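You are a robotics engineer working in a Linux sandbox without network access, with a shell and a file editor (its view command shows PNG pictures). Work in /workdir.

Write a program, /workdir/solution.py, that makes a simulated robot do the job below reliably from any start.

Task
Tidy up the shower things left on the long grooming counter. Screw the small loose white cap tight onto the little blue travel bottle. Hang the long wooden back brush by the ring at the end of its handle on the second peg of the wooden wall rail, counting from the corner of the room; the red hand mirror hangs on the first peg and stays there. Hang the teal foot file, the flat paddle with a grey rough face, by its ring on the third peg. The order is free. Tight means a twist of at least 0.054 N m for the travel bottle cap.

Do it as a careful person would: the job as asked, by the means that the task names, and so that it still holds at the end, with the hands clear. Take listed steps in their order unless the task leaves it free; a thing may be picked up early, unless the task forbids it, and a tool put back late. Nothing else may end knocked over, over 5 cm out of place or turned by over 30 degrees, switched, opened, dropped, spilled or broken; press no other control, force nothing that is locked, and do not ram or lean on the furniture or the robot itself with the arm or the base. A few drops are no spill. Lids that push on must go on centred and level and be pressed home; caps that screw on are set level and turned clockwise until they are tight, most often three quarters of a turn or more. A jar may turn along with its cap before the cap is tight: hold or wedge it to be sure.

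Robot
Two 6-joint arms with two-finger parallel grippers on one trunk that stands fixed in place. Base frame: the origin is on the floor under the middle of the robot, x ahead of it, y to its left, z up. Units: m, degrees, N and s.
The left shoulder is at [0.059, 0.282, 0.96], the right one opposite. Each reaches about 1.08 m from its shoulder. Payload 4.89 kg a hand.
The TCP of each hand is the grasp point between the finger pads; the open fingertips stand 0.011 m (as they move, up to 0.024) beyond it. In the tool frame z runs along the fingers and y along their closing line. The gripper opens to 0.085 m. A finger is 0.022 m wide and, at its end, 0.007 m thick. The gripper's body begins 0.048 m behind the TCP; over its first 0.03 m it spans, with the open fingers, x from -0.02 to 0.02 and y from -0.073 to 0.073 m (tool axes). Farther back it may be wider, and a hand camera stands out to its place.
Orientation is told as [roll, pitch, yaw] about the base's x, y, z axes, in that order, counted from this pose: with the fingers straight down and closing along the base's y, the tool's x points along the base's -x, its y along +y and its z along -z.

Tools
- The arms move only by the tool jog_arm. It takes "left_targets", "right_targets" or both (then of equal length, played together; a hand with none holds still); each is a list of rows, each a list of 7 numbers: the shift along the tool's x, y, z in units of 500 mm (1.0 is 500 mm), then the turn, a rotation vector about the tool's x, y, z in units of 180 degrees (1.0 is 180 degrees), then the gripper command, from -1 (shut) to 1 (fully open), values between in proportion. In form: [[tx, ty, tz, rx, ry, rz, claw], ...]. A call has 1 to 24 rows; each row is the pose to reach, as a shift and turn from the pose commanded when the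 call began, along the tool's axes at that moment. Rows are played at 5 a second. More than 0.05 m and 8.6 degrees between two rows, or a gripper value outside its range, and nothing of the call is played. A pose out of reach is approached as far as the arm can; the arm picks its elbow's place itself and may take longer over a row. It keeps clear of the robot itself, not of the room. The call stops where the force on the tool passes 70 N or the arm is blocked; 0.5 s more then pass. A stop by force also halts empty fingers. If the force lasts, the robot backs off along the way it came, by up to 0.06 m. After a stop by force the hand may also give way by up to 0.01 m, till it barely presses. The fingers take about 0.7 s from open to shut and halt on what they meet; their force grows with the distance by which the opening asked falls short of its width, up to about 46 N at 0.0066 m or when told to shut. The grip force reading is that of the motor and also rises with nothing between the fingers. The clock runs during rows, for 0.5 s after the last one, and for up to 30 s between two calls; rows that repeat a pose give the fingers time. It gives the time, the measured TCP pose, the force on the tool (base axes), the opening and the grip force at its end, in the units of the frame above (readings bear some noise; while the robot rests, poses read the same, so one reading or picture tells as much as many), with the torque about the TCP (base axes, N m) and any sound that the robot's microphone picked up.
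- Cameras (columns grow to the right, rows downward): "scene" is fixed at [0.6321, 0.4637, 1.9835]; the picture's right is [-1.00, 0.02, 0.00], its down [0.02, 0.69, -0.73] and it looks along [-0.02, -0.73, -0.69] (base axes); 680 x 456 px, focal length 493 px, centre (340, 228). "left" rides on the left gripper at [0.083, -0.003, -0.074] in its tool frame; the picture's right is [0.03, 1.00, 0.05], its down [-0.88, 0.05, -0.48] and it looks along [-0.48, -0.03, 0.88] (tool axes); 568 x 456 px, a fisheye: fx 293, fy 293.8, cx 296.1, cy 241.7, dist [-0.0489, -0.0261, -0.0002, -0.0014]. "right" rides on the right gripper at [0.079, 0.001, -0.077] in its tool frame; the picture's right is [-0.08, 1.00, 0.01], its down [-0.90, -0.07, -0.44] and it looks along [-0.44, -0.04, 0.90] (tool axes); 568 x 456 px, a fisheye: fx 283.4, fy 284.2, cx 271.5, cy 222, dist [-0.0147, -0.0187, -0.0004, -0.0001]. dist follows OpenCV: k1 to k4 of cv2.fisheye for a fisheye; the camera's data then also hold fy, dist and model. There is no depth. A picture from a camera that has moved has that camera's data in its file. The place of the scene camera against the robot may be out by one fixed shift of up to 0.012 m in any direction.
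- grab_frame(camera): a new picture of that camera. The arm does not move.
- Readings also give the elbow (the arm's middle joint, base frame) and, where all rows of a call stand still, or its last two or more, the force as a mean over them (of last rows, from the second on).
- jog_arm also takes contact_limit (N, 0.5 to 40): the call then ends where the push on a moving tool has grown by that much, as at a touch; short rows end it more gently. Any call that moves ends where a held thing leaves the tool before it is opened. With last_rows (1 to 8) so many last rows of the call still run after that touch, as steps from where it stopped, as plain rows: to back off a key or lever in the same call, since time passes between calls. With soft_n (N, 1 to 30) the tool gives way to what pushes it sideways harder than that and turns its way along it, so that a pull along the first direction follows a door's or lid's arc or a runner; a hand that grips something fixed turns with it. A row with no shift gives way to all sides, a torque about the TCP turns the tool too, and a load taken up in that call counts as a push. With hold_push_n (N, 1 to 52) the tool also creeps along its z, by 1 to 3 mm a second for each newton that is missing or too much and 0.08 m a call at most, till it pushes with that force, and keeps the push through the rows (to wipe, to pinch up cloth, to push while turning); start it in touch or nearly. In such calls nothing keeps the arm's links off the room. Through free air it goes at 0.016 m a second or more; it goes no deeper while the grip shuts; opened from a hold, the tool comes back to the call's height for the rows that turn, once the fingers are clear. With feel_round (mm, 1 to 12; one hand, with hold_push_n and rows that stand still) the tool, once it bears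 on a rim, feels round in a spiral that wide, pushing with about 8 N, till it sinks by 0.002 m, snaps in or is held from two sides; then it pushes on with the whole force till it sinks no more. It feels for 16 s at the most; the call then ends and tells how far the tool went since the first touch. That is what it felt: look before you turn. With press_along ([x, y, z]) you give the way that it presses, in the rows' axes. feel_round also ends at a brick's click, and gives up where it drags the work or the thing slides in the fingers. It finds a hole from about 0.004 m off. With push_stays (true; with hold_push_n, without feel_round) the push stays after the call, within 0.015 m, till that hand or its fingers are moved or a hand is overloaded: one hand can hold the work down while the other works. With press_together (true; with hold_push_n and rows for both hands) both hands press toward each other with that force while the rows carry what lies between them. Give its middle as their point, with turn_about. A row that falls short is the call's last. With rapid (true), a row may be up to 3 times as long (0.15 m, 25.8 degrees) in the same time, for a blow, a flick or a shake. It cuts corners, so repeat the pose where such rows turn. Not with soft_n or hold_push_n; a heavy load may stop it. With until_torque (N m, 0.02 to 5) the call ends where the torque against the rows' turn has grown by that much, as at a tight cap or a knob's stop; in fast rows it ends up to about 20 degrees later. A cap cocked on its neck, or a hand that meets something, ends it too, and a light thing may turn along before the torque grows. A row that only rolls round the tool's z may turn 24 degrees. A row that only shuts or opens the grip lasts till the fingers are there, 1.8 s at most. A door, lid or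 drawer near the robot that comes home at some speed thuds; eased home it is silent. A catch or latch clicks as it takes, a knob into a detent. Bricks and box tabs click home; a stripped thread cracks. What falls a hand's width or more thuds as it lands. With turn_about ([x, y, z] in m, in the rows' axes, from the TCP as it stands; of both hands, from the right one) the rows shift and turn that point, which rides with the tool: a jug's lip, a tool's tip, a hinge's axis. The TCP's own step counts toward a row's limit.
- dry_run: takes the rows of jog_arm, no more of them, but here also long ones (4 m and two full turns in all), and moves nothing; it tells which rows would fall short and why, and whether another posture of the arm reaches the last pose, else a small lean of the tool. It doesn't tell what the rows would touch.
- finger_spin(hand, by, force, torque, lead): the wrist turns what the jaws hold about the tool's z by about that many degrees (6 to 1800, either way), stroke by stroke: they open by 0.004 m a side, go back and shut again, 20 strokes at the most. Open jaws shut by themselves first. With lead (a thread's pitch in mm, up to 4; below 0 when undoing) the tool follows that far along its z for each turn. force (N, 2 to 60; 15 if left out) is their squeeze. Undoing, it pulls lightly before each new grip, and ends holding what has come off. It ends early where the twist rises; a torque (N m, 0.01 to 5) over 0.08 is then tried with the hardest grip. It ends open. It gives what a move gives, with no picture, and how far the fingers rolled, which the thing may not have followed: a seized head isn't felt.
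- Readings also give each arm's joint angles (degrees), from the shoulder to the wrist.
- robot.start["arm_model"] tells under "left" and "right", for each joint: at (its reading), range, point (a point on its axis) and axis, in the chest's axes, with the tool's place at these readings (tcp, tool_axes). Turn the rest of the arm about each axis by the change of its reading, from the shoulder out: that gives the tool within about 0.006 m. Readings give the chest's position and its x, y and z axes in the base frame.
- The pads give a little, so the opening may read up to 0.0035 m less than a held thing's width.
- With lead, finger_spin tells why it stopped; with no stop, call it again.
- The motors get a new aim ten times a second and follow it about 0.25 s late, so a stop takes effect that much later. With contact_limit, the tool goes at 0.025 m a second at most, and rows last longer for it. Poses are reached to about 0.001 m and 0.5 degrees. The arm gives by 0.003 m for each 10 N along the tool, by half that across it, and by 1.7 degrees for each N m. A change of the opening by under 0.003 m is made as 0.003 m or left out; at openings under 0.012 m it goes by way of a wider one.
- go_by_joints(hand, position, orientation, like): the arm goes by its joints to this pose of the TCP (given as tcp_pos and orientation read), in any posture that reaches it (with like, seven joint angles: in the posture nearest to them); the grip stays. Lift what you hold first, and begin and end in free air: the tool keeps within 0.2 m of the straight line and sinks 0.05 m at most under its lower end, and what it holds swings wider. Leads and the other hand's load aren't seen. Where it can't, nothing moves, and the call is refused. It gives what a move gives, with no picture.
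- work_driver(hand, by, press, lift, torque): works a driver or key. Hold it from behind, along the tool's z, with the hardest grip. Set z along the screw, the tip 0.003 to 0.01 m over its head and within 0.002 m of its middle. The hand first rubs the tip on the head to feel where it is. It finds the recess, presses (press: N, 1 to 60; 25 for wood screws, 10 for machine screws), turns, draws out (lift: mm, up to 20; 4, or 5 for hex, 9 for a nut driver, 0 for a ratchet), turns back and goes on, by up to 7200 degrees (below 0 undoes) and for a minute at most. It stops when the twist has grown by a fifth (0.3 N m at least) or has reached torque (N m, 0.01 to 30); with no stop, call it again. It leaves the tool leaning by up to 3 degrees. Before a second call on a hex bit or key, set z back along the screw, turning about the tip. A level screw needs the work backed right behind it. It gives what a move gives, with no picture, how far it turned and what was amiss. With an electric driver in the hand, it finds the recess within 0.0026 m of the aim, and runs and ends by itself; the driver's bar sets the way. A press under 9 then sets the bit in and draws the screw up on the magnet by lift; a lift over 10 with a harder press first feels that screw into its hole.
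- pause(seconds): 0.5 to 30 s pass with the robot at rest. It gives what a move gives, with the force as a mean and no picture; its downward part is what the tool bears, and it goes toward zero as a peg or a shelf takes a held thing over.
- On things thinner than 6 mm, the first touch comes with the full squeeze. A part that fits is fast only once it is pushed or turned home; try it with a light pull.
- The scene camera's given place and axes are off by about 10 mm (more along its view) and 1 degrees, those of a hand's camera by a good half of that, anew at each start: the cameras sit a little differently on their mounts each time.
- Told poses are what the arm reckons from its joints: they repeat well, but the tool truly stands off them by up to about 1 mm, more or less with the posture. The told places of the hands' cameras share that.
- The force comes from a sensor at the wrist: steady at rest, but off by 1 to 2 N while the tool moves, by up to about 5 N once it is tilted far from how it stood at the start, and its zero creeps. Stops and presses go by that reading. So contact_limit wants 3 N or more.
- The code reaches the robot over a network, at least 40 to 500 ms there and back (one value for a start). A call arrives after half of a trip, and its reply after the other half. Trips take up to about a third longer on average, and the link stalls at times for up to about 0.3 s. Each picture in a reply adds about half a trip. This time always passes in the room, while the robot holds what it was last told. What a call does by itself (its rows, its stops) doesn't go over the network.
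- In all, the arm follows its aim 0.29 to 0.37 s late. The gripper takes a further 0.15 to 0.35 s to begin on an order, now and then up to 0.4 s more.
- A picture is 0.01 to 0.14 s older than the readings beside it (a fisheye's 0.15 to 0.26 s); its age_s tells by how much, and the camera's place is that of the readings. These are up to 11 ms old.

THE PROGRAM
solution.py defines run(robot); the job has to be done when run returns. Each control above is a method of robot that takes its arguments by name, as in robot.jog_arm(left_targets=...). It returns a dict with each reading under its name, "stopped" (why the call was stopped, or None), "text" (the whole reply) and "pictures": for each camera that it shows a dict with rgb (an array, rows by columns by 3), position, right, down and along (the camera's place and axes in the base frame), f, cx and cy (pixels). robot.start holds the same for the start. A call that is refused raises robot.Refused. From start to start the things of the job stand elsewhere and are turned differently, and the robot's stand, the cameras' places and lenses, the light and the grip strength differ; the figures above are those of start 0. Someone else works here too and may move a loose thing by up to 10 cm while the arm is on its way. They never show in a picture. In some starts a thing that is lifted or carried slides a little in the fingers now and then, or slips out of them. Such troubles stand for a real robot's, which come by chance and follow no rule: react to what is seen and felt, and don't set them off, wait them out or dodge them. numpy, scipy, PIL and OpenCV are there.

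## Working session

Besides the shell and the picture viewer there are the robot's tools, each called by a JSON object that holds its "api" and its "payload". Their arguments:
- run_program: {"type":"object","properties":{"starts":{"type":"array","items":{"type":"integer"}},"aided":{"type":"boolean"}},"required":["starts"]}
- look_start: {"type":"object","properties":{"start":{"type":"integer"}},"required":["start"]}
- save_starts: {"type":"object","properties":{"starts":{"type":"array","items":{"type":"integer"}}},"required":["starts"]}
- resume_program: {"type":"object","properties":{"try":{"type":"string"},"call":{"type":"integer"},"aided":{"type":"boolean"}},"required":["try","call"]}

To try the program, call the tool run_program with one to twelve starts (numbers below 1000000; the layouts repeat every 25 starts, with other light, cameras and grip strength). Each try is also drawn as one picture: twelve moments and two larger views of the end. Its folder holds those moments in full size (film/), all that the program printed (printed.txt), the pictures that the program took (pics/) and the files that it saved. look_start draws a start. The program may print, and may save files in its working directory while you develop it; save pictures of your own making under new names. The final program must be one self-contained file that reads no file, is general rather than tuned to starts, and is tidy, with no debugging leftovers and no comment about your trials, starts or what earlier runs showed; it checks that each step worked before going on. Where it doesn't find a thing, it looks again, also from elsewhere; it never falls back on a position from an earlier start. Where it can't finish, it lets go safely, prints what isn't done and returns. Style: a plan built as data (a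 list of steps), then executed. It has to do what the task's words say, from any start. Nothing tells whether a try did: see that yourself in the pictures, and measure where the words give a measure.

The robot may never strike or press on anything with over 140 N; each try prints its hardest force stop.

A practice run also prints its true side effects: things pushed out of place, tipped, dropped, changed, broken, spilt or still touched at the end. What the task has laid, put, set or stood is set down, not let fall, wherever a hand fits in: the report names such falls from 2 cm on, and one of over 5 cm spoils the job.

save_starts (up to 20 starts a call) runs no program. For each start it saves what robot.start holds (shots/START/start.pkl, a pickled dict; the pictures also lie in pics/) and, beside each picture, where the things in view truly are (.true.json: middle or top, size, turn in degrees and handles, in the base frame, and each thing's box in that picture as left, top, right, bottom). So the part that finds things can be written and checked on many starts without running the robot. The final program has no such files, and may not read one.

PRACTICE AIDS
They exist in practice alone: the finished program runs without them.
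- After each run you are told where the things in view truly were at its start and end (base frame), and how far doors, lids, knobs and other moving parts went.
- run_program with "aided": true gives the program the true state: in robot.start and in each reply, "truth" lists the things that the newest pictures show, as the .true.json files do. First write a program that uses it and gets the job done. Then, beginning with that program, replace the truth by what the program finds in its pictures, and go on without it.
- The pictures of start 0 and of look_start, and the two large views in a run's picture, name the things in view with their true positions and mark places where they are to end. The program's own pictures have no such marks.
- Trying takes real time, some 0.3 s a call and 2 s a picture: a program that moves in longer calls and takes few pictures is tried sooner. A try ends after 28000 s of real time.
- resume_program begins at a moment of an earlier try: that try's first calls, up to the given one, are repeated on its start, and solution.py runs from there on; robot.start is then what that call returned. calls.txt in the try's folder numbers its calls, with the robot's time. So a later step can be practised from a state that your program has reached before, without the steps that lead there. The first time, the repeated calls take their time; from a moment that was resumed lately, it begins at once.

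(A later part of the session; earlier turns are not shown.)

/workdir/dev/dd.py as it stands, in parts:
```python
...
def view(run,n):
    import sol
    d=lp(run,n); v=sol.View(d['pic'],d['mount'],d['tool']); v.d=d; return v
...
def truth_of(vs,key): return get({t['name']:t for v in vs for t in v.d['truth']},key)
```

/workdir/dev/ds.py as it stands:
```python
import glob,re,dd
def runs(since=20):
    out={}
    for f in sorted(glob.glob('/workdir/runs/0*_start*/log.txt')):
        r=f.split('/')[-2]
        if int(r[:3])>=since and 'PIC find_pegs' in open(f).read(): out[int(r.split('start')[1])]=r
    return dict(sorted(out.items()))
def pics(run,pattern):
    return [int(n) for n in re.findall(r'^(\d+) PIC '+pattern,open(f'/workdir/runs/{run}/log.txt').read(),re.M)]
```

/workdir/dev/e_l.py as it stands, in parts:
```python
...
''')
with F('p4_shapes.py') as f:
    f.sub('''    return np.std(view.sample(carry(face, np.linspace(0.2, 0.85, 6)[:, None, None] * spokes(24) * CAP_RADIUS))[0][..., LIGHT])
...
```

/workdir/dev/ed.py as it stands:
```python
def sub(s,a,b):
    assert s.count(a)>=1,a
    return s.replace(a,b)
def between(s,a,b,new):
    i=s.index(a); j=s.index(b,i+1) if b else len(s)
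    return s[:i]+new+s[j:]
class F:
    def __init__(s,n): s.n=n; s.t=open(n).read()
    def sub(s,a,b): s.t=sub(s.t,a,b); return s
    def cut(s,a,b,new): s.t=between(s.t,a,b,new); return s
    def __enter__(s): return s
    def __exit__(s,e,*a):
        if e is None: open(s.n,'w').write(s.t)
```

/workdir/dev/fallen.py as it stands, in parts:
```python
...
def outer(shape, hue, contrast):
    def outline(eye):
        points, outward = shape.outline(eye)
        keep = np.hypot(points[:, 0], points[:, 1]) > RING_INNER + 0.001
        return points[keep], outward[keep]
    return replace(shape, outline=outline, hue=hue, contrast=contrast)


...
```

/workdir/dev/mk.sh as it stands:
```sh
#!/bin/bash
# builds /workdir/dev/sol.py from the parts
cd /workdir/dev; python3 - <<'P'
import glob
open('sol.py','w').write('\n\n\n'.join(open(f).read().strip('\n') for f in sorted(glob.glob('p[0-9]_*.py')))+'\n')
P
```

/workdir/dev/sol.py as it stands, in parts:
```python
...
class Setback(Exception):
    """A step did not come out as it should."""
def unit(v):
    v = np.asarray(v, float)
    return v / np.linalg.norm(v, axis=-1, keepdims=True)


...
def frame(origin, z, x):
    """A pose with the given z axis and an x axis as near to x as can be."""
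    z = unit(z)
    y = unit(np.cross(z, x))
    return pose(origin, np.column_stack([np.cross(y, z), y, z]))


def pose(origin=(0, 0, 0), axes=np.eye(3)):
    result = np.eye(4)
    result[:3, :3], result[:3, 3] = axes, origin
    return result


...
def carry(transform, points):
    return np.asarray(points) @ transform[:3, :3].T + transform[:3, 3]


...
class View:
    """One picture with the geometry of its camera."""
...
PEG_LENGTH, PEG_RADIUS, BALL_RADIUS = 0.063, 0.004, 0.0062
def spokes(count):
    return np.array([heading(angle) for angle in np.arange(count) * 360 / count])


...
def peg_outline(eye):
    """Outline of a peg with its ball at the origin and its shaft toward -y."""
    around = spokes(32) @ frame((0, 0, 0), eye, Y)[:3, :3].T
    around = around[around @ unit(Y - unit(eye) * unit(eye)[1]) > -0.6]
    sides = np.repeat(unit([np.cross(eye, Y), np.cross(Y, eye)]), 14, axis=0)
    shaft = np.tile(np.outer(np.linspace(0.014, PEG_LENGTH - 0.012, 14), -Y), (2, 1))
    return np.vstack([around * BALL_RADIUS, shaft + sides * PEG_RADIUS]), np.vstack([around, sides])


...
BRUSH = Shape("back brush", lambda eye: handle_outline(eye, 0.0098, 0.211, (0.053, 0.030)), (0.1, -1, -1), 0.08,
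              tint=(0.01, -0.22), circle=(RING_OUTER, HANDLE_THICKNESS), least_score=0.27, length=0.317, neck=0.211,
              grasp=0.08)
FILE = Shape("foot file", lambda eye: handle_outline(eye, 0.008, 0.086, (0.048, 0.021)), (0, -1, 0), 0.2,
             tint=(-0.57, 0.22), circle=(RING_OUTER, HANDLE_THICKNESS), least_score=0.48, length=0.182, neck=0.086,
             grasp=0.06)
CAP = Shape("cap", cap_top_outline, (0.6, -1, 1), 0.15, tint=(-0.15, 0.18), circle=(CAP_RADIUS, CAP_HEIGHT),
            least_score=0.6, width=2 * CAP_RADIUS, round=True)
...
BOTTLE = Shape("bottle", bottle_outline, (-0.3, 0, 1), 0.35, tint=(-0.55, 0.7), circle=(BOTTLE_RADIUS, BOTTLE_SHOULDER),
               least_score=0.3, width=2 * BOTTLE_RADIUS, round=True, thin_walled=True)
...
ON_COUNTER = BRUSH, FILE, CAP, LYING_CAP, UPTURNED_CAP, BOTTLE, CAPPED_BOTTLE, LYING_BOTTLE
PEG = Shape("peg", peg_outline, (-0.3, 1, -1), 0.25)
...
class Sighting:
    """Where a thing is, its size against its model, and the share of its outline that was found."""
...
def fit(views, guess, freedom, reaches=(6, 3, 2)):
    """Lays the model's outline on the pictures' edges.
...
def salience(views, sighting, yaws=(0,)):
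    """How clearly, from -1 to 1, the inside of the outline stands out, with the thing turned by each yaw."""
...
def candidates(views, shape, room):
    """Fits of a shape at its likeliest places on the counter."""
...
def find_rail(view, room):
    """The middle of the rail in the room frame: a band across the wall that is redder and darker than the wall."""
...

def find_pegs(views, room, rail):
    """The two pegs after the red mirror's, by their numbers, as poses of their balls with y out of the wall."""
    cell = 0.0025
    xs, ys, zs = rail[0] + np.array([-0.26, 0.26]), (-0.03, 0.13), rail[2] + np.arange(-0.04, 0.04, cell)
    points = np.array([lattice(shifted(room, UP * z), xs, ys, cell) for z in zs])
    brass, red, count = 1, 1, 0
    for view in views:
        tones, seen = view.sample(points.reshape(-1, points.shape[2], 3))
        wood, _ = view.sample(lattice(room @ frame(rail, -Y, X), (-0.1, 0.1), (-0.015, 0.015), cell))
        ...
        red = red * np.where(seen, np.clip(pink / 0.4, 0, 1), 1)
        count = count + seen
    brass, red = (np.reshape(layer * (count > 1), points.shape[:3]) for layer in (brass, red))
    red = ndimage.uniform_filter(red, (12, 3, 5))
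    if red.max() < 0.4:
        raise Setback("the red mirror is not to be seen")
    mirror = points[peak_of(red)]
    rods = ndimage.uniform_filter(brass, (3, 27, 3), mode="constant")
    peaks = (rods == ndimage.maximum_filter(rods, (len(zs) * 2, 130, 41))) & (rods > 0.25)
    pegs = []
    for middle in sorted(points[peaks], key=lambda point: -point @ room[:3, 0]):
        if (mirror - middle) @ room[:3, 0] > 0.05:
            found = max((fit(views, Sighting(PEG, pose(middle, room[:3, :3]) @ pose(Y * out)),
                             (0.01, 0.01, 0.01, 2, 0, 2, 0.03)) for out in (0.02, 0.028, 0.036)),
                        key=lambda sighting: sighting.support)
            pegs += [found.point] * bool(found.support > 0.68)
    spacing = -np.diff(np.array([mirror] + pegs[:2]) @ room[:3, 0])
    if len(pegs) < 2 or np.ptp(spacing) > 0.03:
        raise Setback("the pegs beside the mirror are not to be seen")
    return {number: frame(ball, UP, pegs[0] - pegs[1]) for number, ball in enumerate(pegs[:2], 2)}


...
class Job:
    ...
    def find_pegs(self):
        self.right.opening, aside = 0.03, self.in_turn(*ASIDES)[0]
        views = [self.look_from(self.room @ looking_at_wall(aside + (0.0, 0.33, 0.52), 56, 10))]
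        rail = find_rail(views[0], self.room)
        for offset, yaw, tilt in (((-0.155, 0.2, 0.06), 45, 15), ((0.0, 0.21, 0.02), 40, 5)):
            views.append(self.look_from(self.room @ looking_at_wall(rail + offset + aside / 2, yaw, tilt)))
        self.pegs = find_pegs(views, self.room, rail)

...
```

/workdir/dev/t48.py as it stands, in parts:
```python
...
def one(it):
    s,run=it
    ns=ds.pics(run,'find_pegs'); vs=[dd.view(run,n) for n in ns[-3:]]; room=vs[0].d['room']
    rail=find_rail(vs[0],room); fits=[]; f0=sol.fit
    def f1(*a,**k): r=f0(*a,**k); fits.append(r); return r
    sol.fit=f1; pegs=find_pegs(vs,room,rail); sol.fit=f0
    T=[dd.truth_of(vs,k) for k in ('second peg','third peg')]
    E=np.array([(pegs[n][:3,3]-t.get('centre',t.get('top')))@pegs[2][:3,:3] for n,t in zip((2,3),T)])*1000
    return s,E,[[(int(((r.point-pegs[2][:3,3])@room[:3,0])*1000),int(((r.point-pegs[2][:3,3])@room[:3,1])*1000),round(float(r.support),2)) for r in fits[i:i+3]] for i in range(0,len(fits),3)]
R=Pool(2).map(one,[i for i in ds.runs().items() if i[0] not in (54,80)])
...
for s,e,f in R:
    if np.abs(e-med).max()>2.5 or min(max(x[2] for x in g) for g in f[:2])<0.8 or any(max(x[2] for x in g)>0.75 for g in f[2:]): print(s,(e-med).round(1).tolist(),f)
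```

```bash
cd /workdir/dev; cat > t49.py <<'E'
import ds,dd,numpy as np,sol,sys,re,pickle,os
from sol import *
from multiprocessing import Pool
np.set_printoptions(precision=2,suppress=True,linewidth=200)
def mk(nb,cut,ns):
    def peg_outline(eye):
        around = spokes(nb) @ frame((0, 0, 0), eye, Y)[:3, :3].T
        around = around[around @ unit(Y - unit(eye) * unit(eye)[1]) > cut]
        sides = np.repeat(unit([np.cross(eye, Y), np.cross(Y, eye)]), ns, axis=0)
        shaft = np.tile(np.outer(np.linspace(0.014, PEG_LENGTH - 0.012, ns), -Y), (2, 1))
        return np.vstack([around * BALL_RADIUS, shaft + sides * PEG_RADIUS]), np.vstack([around, sides])
    return replace(PEG,outline=peg_outline)
V=[(32,-0.6,14),(48,-0.6,5),(56,-0.3,5),(64,0,5),(56,-0.3,2)]
def one(it):
    s,run=it
    ns=ds.pics(run,'find_pegs'); vs=[dd.view(run,n) for n in ns[-3:]]; room=vs[0].d['room']
    rail=find_rail(vs[0],room); G=[]; f0=sol.fit
    def f1(v,g,*a,**k): G.append(g.place@pose(-Y*0.02)); return f0(v,g,*a,**k)
    sol.fit=f1; pegs=find_pegs(vs,room,rail); sol.fit=f0; out=[]
    for g,k in zip(G[::3],('second peg','third peg')):
        t=dd.truth_of(vs,k); true=np.array(t.get('centre',t.get('top')))+room[:3,:3]@(0,0.033,-0.0026); row=[]
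        for v in V:
            F=[fit(vs,Sighting(mk(*v),g@pose(Y*o)),(0.01,0.01,0.01,2,0,2,0.03)) for o in np.arange(0.02,0.051,0.006)]
            e=np.array([np.linalg.norm(f.point-true) for f in F])*1000; sup=np.array([f.support for f in F])
            b=F[np.argmax(sup)]
            row.append([max(sup[e<5.5],default=0),max(sup[e>=5.5],default=0),*((b.point-true)@room[:3,:3]*1000),(true-g[:3,3])@room[:3,1]*1000])
        out.append(row)
    return out
R=np.concatenate(Pool(2).map(one,[i for i in ds.runs().items() if i[0] not in (54,80)]))
print('out',R[:,0,5].min(),R[:,0,5].mean(),R[:,0,5].max())
for i,v in enumerate(V):
    r=R[:,i]; print(v,'right',np.sort(r[:,0])[:3],np.median(r[:,0]).round(2),'wrong',np.sort(r[:,1])[-3:],'margin',np.sort(r[:,0]-r[:,1])[:4],'sd',r[:,2:5].std(0),'mean',r[:,2:5].mean(0))
E
python3 t49.py
```

```text
out 28.209933731872912 37.63466638722474 48.35145524064888
(32, -0.6, 14) right [0.76 0.79 0.8 ] 0.9 wrong [0.81 0.83 0.85] margin [0.03 0.03 0.06 0.06] sd [0.77 1.02 0.86] mean [-0.67 -0.11  0.02]
(48, -0.6, 5) right [0.75 0.75 0.77] 0.91 wrong [0.75 0.76 0.79] margin [0.04 0.05 0.06 0.11] sd [0.8  1.   0.88] mean [-0.82 -0.02  0.15]
(56, -0.3, 5) right [0.7  0.74 0.76] 0.91 wrong [0.74 0.75 0.75] margin [0.04 0.04 0.1  0.11] sd [0.84 1.08 0.9 ] mean [-0.89  0.08  0.16]
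(64, 0, 5) right [0.68 0.72 0.74] 0.91 wrong [0.77 0.78 0.79] margin [-0.04 -0.03 -0.    0.03] sd [1.74 3.13 1.  ] mean [-0.6  -0.46  0.06]
(56, -0.3, 2) right [0.71 0.72 0.73] 0.93 wrong [0.73 0.74 0.88] margin [-0.01  0.03  0.05  0.07] sd [0.89 1.11 0.92] mean [-0.95  0.05  0.19]
```

```bash
cd /workdir/dev; python3 - <<'E'
from ed import F
with F('p4_shapes.py') as f:
    f.sub("around = spokes(32) @ frame((0, 0, 0), eye, Y)","around = spokes(48) @ frame((0, 0, 0), eye, Y)")
    f.sub("np.cross(Y, eye)]), 14, axis=0)","np.cross(Y, eye)]), 7, axis=0)")
    f.sub("PEG_LENGTH - 0.012, 14)","PEG_LENGTH - 0.012, 7)")
    f.sub("for out in (0.02, 0.028, 0.036))","for out in np.arange(0.027, 0.053, 0.005))")
    f.sub("(rods > 0.25)","(rods > 0.15)")
    f.sub("found.support > 0.68","found.support > 0.65")
    f.cut("    spacing = -np.diff(","        raise Setback(\"the pegs beside",'''    steps = np.diff(np.array([mirror] + pegs[:2]) @ room[:3, :3], axis=0)
    if len(pegs) < 2 or np.ptp(steps[:, 0]) > 0.03 or np.any(np.abs(steps[1, 1:]) > (0.009, 0.003)):
''')
E
./mk.sh; sed -i 's/fits\[i:i+3\]/fits[i:i+6]/; s/len(fits),3)/len(fits),6)/; s/ or any(max(x\[2\] for x in g)>0.75 for g in f\[2:\])//; s/tolist(),f)/tolist(),[max(g,key=lambda x:x[2]) for g in f])/; s/max()>2.5/max()>2.8/' t48.py; echo 'print("dy",sorted(max(f[1],key=lambda x:x[2])[1] for s,e,f in R)); print("dz",np.abs(E[:,0,2]-E[:,1,2]).max())' >> t48.py; python3 t48.py
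cat > t50.py <<'E'
# margins of the counter finders over all recorded starts (first survey) and of hangs_on
import ds,dd,numpy as np,sol,sys,re
from sol import *
from multiprocessing import Pool
np.set_printoptions(precision=2,suppress=True,linewidth=200)
def one(it):
    s,run=it; row=[s]
    last=dd.lp(run,ds.pics(run,'find_pegs')[0]); room=last['room']
    vs=[]
    for n in ds.pics(run,'calibrate')[-4:]:
        d=dd.lp(run,n); v=View(d['pic'],last['mount'],d['tool']); v.d=d; vs.append(v)
    for name,key in (('back brush','back brush'),('foot file','foot file'),('cap','bottle cap'),('bottle','shampoo bottle')):
        t=dd.truth_of(vs,key) or dd.truth_of([dd.view(run,n) for n in ds.pics(run,'.*inspect_cap>follow')[:1]],key)
        right,wrong=-1,-1
        for sh in ON_COUNTER:
            if sh.name==name:
                for f in candidates(vs,sh,room):
                    m=f.support*salience(vs,f)[0]-sh.least_score; c=carry(f.place,-X*(sh.length/2-0.018)*(sh.length>0))
                    near=t and np.linalg.norm((c-t['centre'])[:2])<0.012
                    if abs(f.size-1)>0.15: continue
                    if near and sh in (BRUSH,FILE,CAP,BOTTLE): right=max(right,m)
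                    else: wrong=max(wrong,m)
        row+=[right,right-wrong]
    return row
R=np.array(Pool(2).map(one,ds.runs().items()))
for j,n in enumerate('brush d file d cap d bottle d'.split(),1):
    o=np.argsort(R[:,j]); print(n,'med %.2f'%np.median(R[:,j]),R[o[:6],j],R[o[:6],0].astype(int))
E
time python3 t50.py
```

```text
[-0.52 33.07 -2.53] [0.71 1.03 0.88]
6 [[0.7, -3.5, 0.4], [-1.1, -1.0, 1.2]] [(0, 0, 0.85), (-111, 2, 0.91), (-221, 1, 0.91)]
7 [[0.1, -3.0, -0.3], [-0.1, -2.3, -0.4]] [(0, 0, 0.9), (-110, 0, 0.93), (-220, 0, 0.94)]
11 [[-0.5, 0.8, 0.3], [0.1, 1.3, 0.6]] [(0, 0, 0.78), (-110, -1, 0.89), (-219, -3, 0.87)]
13 [[-0.0, -1.2, -0.4], [0.5, -2.0, -0.9]] [(0, 0, 0.79), (-109, -2, 0.93), (-221, -3, 0.94)]
29 [[0.4, 0.3, -1.9], [0.7, 0.1, -1.5]] [(0, 0, 0.76), (-109, -3, 0.92), (-218, -10, 0.67)]
37 [[-1.1, 0.5, 0.8], [-2.3, 1.5, 1.7]] [(0, 0, 0.76), (-110, 0, 0.92), (-219, -3, 0.86)]
53 [[-0.3, -0.1, 0.7], [-0.5, 0.1, 1.0]] [(0, 0, 0.75), (-110, 0, 0.92), (-213, -15, 0.63)]
58 [[0.2, -1.2, 0.3], [0.3, -1.4, 0.1]] [(0, 0, 0.79), (-109, -1, 0.93), (-220, -3, 0.86)]
62 [[-1.2, -0.7, 0.8], [-0.9, -0.8, 1.2]] [(0, 0, 0.79), (-110, 1, 0.85), (-220, 2, 0.8)]
75 [[-1.0, 2.0, 1.9], [-1.0, 0.9, 3.0]] [(0, 0, 0.87), (-110, 0, 0.95), (-219, -2, 0.94)]
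dy [-5, -4, -3, -3, -2, -2, -2, -2, -2, -2, -1, -1, -1, -1, -1, 0, 0, 0, 0, 0, 0, 0, 0, 0, 0, 0, 0, 0, 0, 0, 0, 0, 0, 0, 0, 0, 1, 1, 1, 1, 1, 1, 2, 2, 2, 3]
dz 1.0468926998878914
brush med 0.34 [-0.2   0.03  0.13  0.14  0.2   0.2 ] [80 28 62  1 63 10]
d med 0.48 [-0.07  0.17  0.31  0.32  0.33  0.37] [80 28 62  1 26 32]
file med 0.43 [0.19 0.19 0.2  0.21 0.24 0.34] [63 36 13 38 11  7]
d med 0.56 [0.35 0.37 0.4  0.49 0.5  0.51] [63 36 11 61 59 30]
cap med 0.37 [0.26 0.33 0.33 0.33 0.33 0.33] [ 7  3 60 38  4 28]
d med 0.50 [0.39 0.44 0.45 0.46 0.46 0.47] [ 7 62 29 60 58 80]
bottle med 0.60 [0.28 0.29 0.31 0.36 0.36 0.39] [80 30  8 59 33 55]
d med 0.61 [0.35 0.37 0.4  0.41 0.43 0.44] [30 80  8 59 33 76]
real	2m16.102s
user	4m20.722s
sys	0m5.832s
```

```bash
cd /workdir/dev; ls; wc -l p*.py sol.py
```

```text
bak
base.py
cal.pkl
calib0.py
dd.py
ds.py
e1.py
e10.py
e11.py
e12.py
e13.py
e14.py
e2.py
e3.py
e4.py
e5.py
e6.py
e7.py
e8.py
e9.py
e_a.py
e_b.py
e_c.py
e_d.py
e_e.py
e_f.py
e_g.py
e_h.py
e_i.py
e_j.py
e_k.py
e_l.py
e_m.py
ed.py
explib.py
fake.py
fallen.pkl
fallen.py
inj.sh
mk.sh
mont.py
p0_head.py
p1_geometry.py
p2_view.py
p3_room.py
p4_shapes.py
p5_arm.py
p6_job.py
p7_plan.py
show.py
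sol.py
t1.py
t10.py
t11.py
t12.py
t13.py
t14.py
t15.py
t16.py
t17.py
t18.py
t19.py
t2.py
t20.py
t21.py
t22.py
t23.py
t24.py
t25.py
t26.py
t27.py
t28.py
t29.py
t3.py
t30.py
t31.py
t32.py
t33.py
t34.py
t35.py
t36.py
t37.py
t38.py
t39.py
t4.py
t40.py
t41.py
t42.py
t43.py
t44.py
t45.py
t46.py
t47.py
t48.py
t49.py
t5.py
t50.py
t6.py
t7.py
t8.py
t9.py
tr.py
wrap.py
x1.py
x2.py
x3.py
x7.npy
    27 p0_head.py
   114 p1_geometry.py
    89 p2_view.py
   105 p3_room.py
   437 p4_shapes.py
   123 p5_arm.py
   737 p6_job.py
    45 p7_plan.py
  1691 sol.py
  3368 total
```

```bash
cd /workdir/dev; cat p0_head.py p1_geometry.py p2_view.py p3_room.py
```

```text
"""Caps the travel bottle and hangs the back brush and the foot file on the wall rail.

The right hand does the looking and the carrying; the left hand holds the bottle for the last twist.
Lengths are in metres, angles in degrees. The room frame has its origin on the counter where the front
edge meets the rail's wall, with x into the counter, y out of that wall and z up.
"""
import copy
import itertools
from dataclasses import dataclass, replace

import cv2
import numpy as np
from scipy import ndimage
from scipy.optimize import least_squares
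from scipy.spatial.transform import Rotation

X, Y, UP = np.eye(3)
FINGERS_DOWN = np.diag([-1.0, 1.0, -1.0])
EYE = np.array([0.08, 0.0, -0.077])
FINGERTIPS = 0.023
MIRROR = np.diag([1.0, -1.0, 1.0])
LIGHT, RED, BLUE = range(3)
COUNTER = (-0.03, 0.6), (0.02, 1.05)


class Setback(Exception):
    """A step did not come out as it should."""
def unit(v):
    v = np.asarray(v, float)
    return v / np.linalg.norm(v, axis=-1, keepdims=True)


def turn(axis, degrees):
    return Rotation.from_rotvec(unit(axis) * np.radians(degrees)).as_matrix()


def heading(degrees):
    return np.array([np.cos(np.radians(degrees)), np.sin(np.radians(degrees)), 0.0])


def bearing(direction):
    return np.degrees(np.arctan2(direction[1], direction[0]))


def frame(origin, z, x):
    """A pose with the given z axis and an x axis as near to x as can be."""
    z = unit(z)
    y = unit(np.cross(z, x))
    return pose(origin, np.column_stack([np.cross(y, z), y, z]))


def pose(origin=(0, 0, 0), axes=np.eye(3)):
    result = np.eye(4)
    result[:3, :3], result[:3, 3] = axes, origin
    return result


def shifted(start, by):
    return pose(start[:3, 3] + by, start[:3, :3])


def yawed(start, degrees):
    return pose(start[:3, 3], turn(UP, degrees) @ start[:3, :3])


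def carry(transform, points):
    return np.asarray(points) @ transform[:3, :3].T + transform[:3, 3]


def gap(a, b):
    """Distance in metres and angle in degrees between two poses."""
    cosine = (np.trace(a[:3, :3].T @ b[:3, :3]) - 1) / 2
    return np.linalg.norm(a[:3, 3] - b[:3, 3]), np.degrees(np.arccos(np.clip(cosine, -1, 1)))


def line(a, b, step=0.04, angle=7.5):
    """Poses along the straight way from a to b, without a."""
    distance, degrees = gap(a, b)
    count = max(1, int(np.ceil(max(distance / step, degrees / angle))))
    spin = Rotation.from_matrix(a[:3, :3].T @ b[:3, :3]).as_rotvec()
    return [pose(a[:3, 3] + (b[:3, 3] - a[:3, 3]) * k / count,
                 a[:3, :3] @ Rotation.from_rotvec(spin * k / count).as_matrix())
            for k in range(1, count + 1)]


class Chain:
    """Closed-form kinematics of one arm; the left arm is the right one's mirror image."""

    def __init__(self, start, side):
        model = start["arm_model"][side]
        self.flip = np.eye(3) if side == "right" else MIRROR
        point = np.array(model["point"]) @ self.flip
        across, wrist = np.array(model["axis"][1]) @ self.flip, np.array(model["axis"][5]) @ self.flip
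        self.root = point[0] + np.array(start["chest position"]) @ self.flip
        self.upper = np.linalg.norm(np.cross(point[3] - point[1], across))
        self.fore = np.linalg.norm(np.cross(point[4] - point[3], across))
        self.offset = abs((point[5] - point[0]) @ across)
        self.link = abs((point[6] - point[5]) @ wrist)
        self.hand = np.linalg.norm(np.cross(np.array(model["tcp"]) @ self.flip - point[5], wrist))
        self.limits = np.delete(np.array(model["range"]), 2, axis=0)

    def bones(self, joints):
        a = np.radians(joints)
        out = np.array([np.cos(a[0]), np.sin(a[0]), 0])
        across = np.array([-out[1], out[0], 0])
        elbow = self.root + self.upper * (out * np.sin(a[1]) + UP * np.cos(a[1]))
        wrist = elbow + self.fore * (out * np.sin(a[1] + a[2]) + UP * np.cos(a[1] + a[2]))
        dip = a[1] + a[2] - a[3]
        link = out * np.cos(dip) - UP * np.sin(dip)
        z = -(out * np.sin(dip) + UP * np.cos(dip)) * np.sin(a[4]) + across * np.cos(a[4])
        x = -link * np.cos(a[5]) - np.cross(z, link) * np.sin(a[5])
        centre = wrist + self.offset * across + self.link * link
        return [v @ self.flip for v in (self.root, elbow, wrist, centre, across, z, x)]

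    def forward(self, joints):
        *_, centre, _, z, x = self.bones(joints)
        return frame(centre + self.hand * z, z, x)

    def inverse(self, tool, wrist_sign=1):
        x, z, tcp = tool[:3, 0] @ self.flip, tool[:3, 2] @ self.flip, tool[:3, 3] @ self.flip
        centre = tcp - self.hand * z - self.root
        radius = np.hypot(centre[0], centre[1])
        if radius < self.offset + 0.02:
            return None
        swing = np.arctan2(centre[1], centre[0]) - np.arcsin(self.offset / radius)
        out = np.array([np.cos(swing), np.sin(swing), 0])
        across = np.array([-out[1], out[0], 0])
        bend = wrist_sign * np.arccos(np.clip(z @ across, -1, 1))
        dip = np.arctan2(-wrist_sign * (z @ out), -wrist_sign * z[2])
        link = out * np.cos(dip) - UP * np.sin(dip)
        roll = np.arctan2(-x @ np.cross(z, link), -x @ link)
        wrist = centre - self.link * link
        ahead, height = wrist @ out, wrist[2]
        cosine = (ahead ** 2 + height ** 2 - self.upper ** 2 - self.fore ** 2) / (2 * self.upper * self.fore)
        if abs(cosine) > 1:
            return None
        elbow = np.arccos(cosine)
        lift = np.arctan2(ahead, height) - np.arctan2(self.fore * np.sin(elbow), self.upper + self.fore * cosine)
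        joints = np.degrees([swing, lift, elbow, lift + elbow - dip, bend, roll])
        joints[3] = (joints[3] - self.limits[3, 0]) % 360 + self.limits[3, 0]
        return joints if np.all((joints >= self.limits[:, 0]) & (joints <= self.limits[:, 1])) else None
def tones_of(rgb):
    """Colours as logarithmic light, redness and blueness."""
    red, green, blue = np.moveaxis(np.log(np.maximum(rgb, 0) + 12), -1, 0)
    return np.stack([(red + green + blue) / 3, red - green, blue - green], axis=-1)


class View:
    """One picture with the geometry of its camera."""

    def __init__(self, picture, mount, tool):
        self.rgb, self.tool = np.ascontiguousarray(picture["rgb"], dtype=np.float32), tool
        self.told = frame(picture["position"], picture["along"], picture["right"])
        self.focal = np.array([picture["f"], picture.get("fy", picture["f"])], float)
        self.centre = np.array([picture["cx"], picture["cy"]], float)
        self.dist = picture["dist"] if picture.get("model") == "fisheye" else None
        self.remount(mount)
        self.open = self._open_pixels(self.project(carry(tool, (0.017, 0, FINGERTIPS)))[1])

    def _open_pixels(self, fingers_from):
        """Where neither the black gripper nor the lens's rim is in the way."""
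        peak = cv2.blur(self.rgb.max(axis=2), (3, 3))
        dark = ndimage.binary_opening(peak < 0.3 * np.percentile(peak, 70), iterations=3)
        rows, columns = np.indices(dark.shape)
        near_rim = np.hypot(columns - self.centre[0], rows - self.centre[1]) > 0.8 * self.focal[0]
        dark &= (rows > fingers_from) | near_rim
        labels, _ = ndimage.label(dark)
        outer = np.concatenate([labels[-1], labels[0, :5], labels[0, -5:]])
        hidden = ndimage.binary_dilation(dark & np.isin(labels, outer), iterations=12)
        return ~ndimage.binary_erosion(hidden, iterations=5, border_value=1)

    def remount(self, mount):
        """Corrects the told camera pose by a shift and a rotation vector in its own axes."""
        self.eye = carry(self.told, mount[:3])
        self.axes = self.told[:3, :3] @ Rotation.from_rotvec(mount[3:6]).as_matrix()

    def _stretch(self, angle):
        return 1 + sum(k * angle ** (2 * n + 2) for n, k in enumerate(self.dist))

    def project(self, points):
        local = (np.asarray(points, float) - self.eye) @ self.axes
        if self.dist is None:
            return local[..., :2] / np.maximum(local[..., 2:], 1e-6) * self.focal + self.centre
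        radius = np.maximum(np.linalg.norm(local[..., :2], axis=-1, keepdims=True), 1e-9)
        angle = np.arctan2(radius, local[..., 2:])
        return local[..., :2] / radius * angle * self._stretch(np.minimum(angle, 1.2)) * self.focal + self.centre

    def rays(self, pixels):
        flat = (np.asarray(pixels, float) - self.centre) / self.focal
        if self.dist is not None:
            angle = radius = np.maximum(np.linalg.norm(flat, axis=-1, keepdims=True), 1e-9)
            for _ in range(10):
                angle = np.minimum(radius / self._stretch(np.minimum(angle, 1.2)), 1.5)
            flat = flat / radius * np.tan(angle)
        return unit(np.concatenate([flat, np.ones_like(flat[..., :1])], axis=-1) @ self.axes.T)

    def at_height(self, pixels, height):
        rays = self.rays(pixels)
        return self.eye + rays * (height - self.eye[2]) / np.minimum(rays[..., 2:], -1e-3)

    def read(self, pixels):
        """The colours at a grid of pixels, and whether each one lies in the open."""
        grid = np.asarray(pixels, np.float32)
        rgb = cv2.remap(self.rgb, grid, None, cv2.INTER_CUBIC, borderMode=cv2.BORDER_REPLICATE)
        return rgb, cv2.remap(self.open.astype(np.uint8), grid, None, cv2.INTER_NEAREST) > 0

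    def sample(self, points):
        """The tones at a grid of points, and whether each one lies in the open."""
        rgb, seen = self.read(self.project(points))
        return tones_of(rgb), seen


def lattice(plane, xs, ys, cell):
    """Points on the x-y plane of a pose; columns run along its x and rows along its y."""
    x, y = np.meshgrid(np.arange(*xs, cell), np.arange(*ys, cell))
    return carry(plane, np.dstack([x, y, np.zeros_like(x)]))


def smooth(image, sigma):
    return cv2.GaussianBlur(np.asarray(image, np.float32), (0, 0), sigma)


def peak_of(score):
    return np.unravel_index(np.argmax(score), score.shape)


def tempered(misses):
    """Misses, one to a row, shrunk so that the large ones count for little in a least-squares fit."""
    squares = np.sum(misses ** 2, axis=-1, keepdims=True) + 1e-12
    return (misses * np.sqrt(np.log1p(squares) / squares)).ravel()
def counter_height(first, second):
    """The level at which most of two pictures from above agree."""
    rows, columns = first.open.shape
    pixels = np.dstack(np.meshgrid(np.arange(0, columns, 2.0), np.arange(0, rows, 2.0)))
    rays = first.rays(pixels)
    steep = rays[..., 2] < -0.55

    def grain(tones):
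        return tones[..., LIGHT] - smooth(tones[..., LIGHT], 1.5)

    tones, seen = first.read(pixels)
    ours = grain(tones)
    heights = np.arange(0.70, 1.02, 0.005)
    likeness = []
    for height in heights:
        tones, also = second.sample(first.eye + rays * (height - first.eye[2]) / np.minimum(rays[..., 2:], -0.1))
        theirs = grain(tones)
        spread = np.sqrt(smooth(ours ** 2, 3) * smooth(theirs ** 2, 3)) + 1e-6
        likeness.append(smooth(ours * theirs, 3) / spread * (seen & also & steep))
    votes = np.argmax(likeness, axis=0)[np.max(likeness, axis=0) > 0.6]
    return heights[1 + np.argmax(ndimage.gaussian_filter1d(np.bincount(votes, minlength=len(heights))[1:-1] * 1.0, 1))]


def find_room(views, height, yaws):
    """The room frame, from the corner where the counter meets the yellow wall and the white cabinet front."""
    cell, best = 0.005, (0.0, None)
    below = np.array([*views[0].eye[:2], height])
    for yaw in yaws:
        points = lattice(pose(below, turn(UP, yaw)), (-0.2, 1.1), (-0.9, 0.8), cell)
        front, wall = 0, 0
        for view in views:
            tones, seen = view.sample(points)
            tones = smooth(tones, 1)
            warm = tones[..., RED] - 0.5 * tones[..., BLUE]
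            pink = tones[..., RED] + tones[..., BLUE]
            front += np.clip(np.roll(warm, -1, 1) - np.roll(warm, 2, 1), -0.1, 0.1) * seen
            wall += np.clip(np.roll(pink, -2, 0) - np.roll(pink, 2, 0), -0.2, 0.2) * seen
        front = ndimage.uniform_filter1d(front, 121, axis=0, origin=-60, mode="constant")
        wall = ndimage.uniform_filter1d(wall, 61, axis=1, origin=-30, mode="constant")
        score = np.maximum(front, 0) * np.maximum(wall, 0) / (0.02 * len(views) ** 2)
        if score.max() > best[0]:
            best = score.max(), pose(points[peak_of(score)], turn(UP, yaw))
    if best[0] < 0.12:
        raise Setback("the counter's corner is not to be seen")
    return best[1] @ pose(X * 0.025)


class Calibration:
    """How the hand camera sits on its bracket, found from marks on the counter that several pictures share."""

    def __init__(self, room):
        self.room, self.height, self.doubt = room, room[2, 3], 0.03
        self.mount = np.zeros(6)
        self.views, self.marks, self.pairs = [], [], []

    def add(self, view):
        points = lattice(self.room, (0.02, 0.42), (0.1, 0.9), 0.001)
        tones, seen = view.sample(points)
        light = tones[..., LIGHT] - smooth(tones[..., LIGHT], 20)
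        keys, prints = cv2.SIFT_create(2500, contrastThreshold=0.012).detectAndCompute(
            np.clip(140 + 200 * light, 0, 255).astype(np.uint8), seen.astype(np.uint8))
        if len(keys) < 20:
            return
        spots = points[0, 0] + (np.array([key.pt for key in keys]) - 0.25) * 0.001 @ self.room[:3, :2].T
        for other, (their_pixels, their_spots, their_prints) in zip(self.views, self.marks):
            same = [(a.queryIdx, a.trainIdx) for a, b in cv2.BFMatcher().knnMatch(prints, their_prints, k=2)
                    if a.distance < 0.75 * b.distance
                    and np.linalg.norm(spots[a.queryIdx] - their_spots[a.trainIdx]) < 0.06]
            if len(same) > 10:
                ours, theirs = np.transpose(same)
                self.pairs.append((view, view.project(spots[ours]), other, their_pixels[theirs]))
        self.views.append(view)
        self.marks.append((view.project(spots), spots, prints))

    def _misses(self, guess):
        for view in self.views:
            view.remount(guess)
        return np.concatenate([other.project(view.at_height(ours, guess[6])) - theirs
                               for view, ours, other, theirs in self.pairs])

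    def solve(self):
        if len(self.pairs) < 3:
            raise Setback("the pictures of the counter share too few marks")
        guess = np.append(self.mount, self.height)
        expected, doubt = np.append(np.zeros(6), self.height), np.append(np.full(6, 0.015), self.doubt)
        for scale in (10, 3, 1, 0.5):
            guess = least_squares(lambda g: np.append(tempered(self._misses(g) / scale), (g - expected) / doubt),
                                  guess, x_scale=0.01, ftol=1e-5).x
        if np.median(np.abs(self._misses(guess))) > 1.5:
            raise Setback("the pictures of the counter do not agree")
        self.mount, self.height = guess[:6], guess[6]


def bare_spots(views, room):
    """Points on the counter's front part, each with its distance from the edge and from all that lies there."""
    cell = 0.004
    points = lattice(room, (0.0, 0.46), (0.01, 0.9), cell)
    odd, count = 0, 0
    for view in views:
        tones, seen = view.sample(points)
        tones[~seen] = np.median(tones[seen], axis=0)
        usual = cv2.resize(ndimage.median_filter(tones[::4, ::4], (11, 11, 1)), seen.shape[::-1])
        odd += seen & (np.linalg.norm(smooth(tones - usual, 1) * (0.25, 1, 1), axis=2) > 0.08)
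        count += seen
    return points, ndimage.distance_transform_edt(np.pad(2 * odd < count, 1))[1:-1, 1:-1] * cell
```

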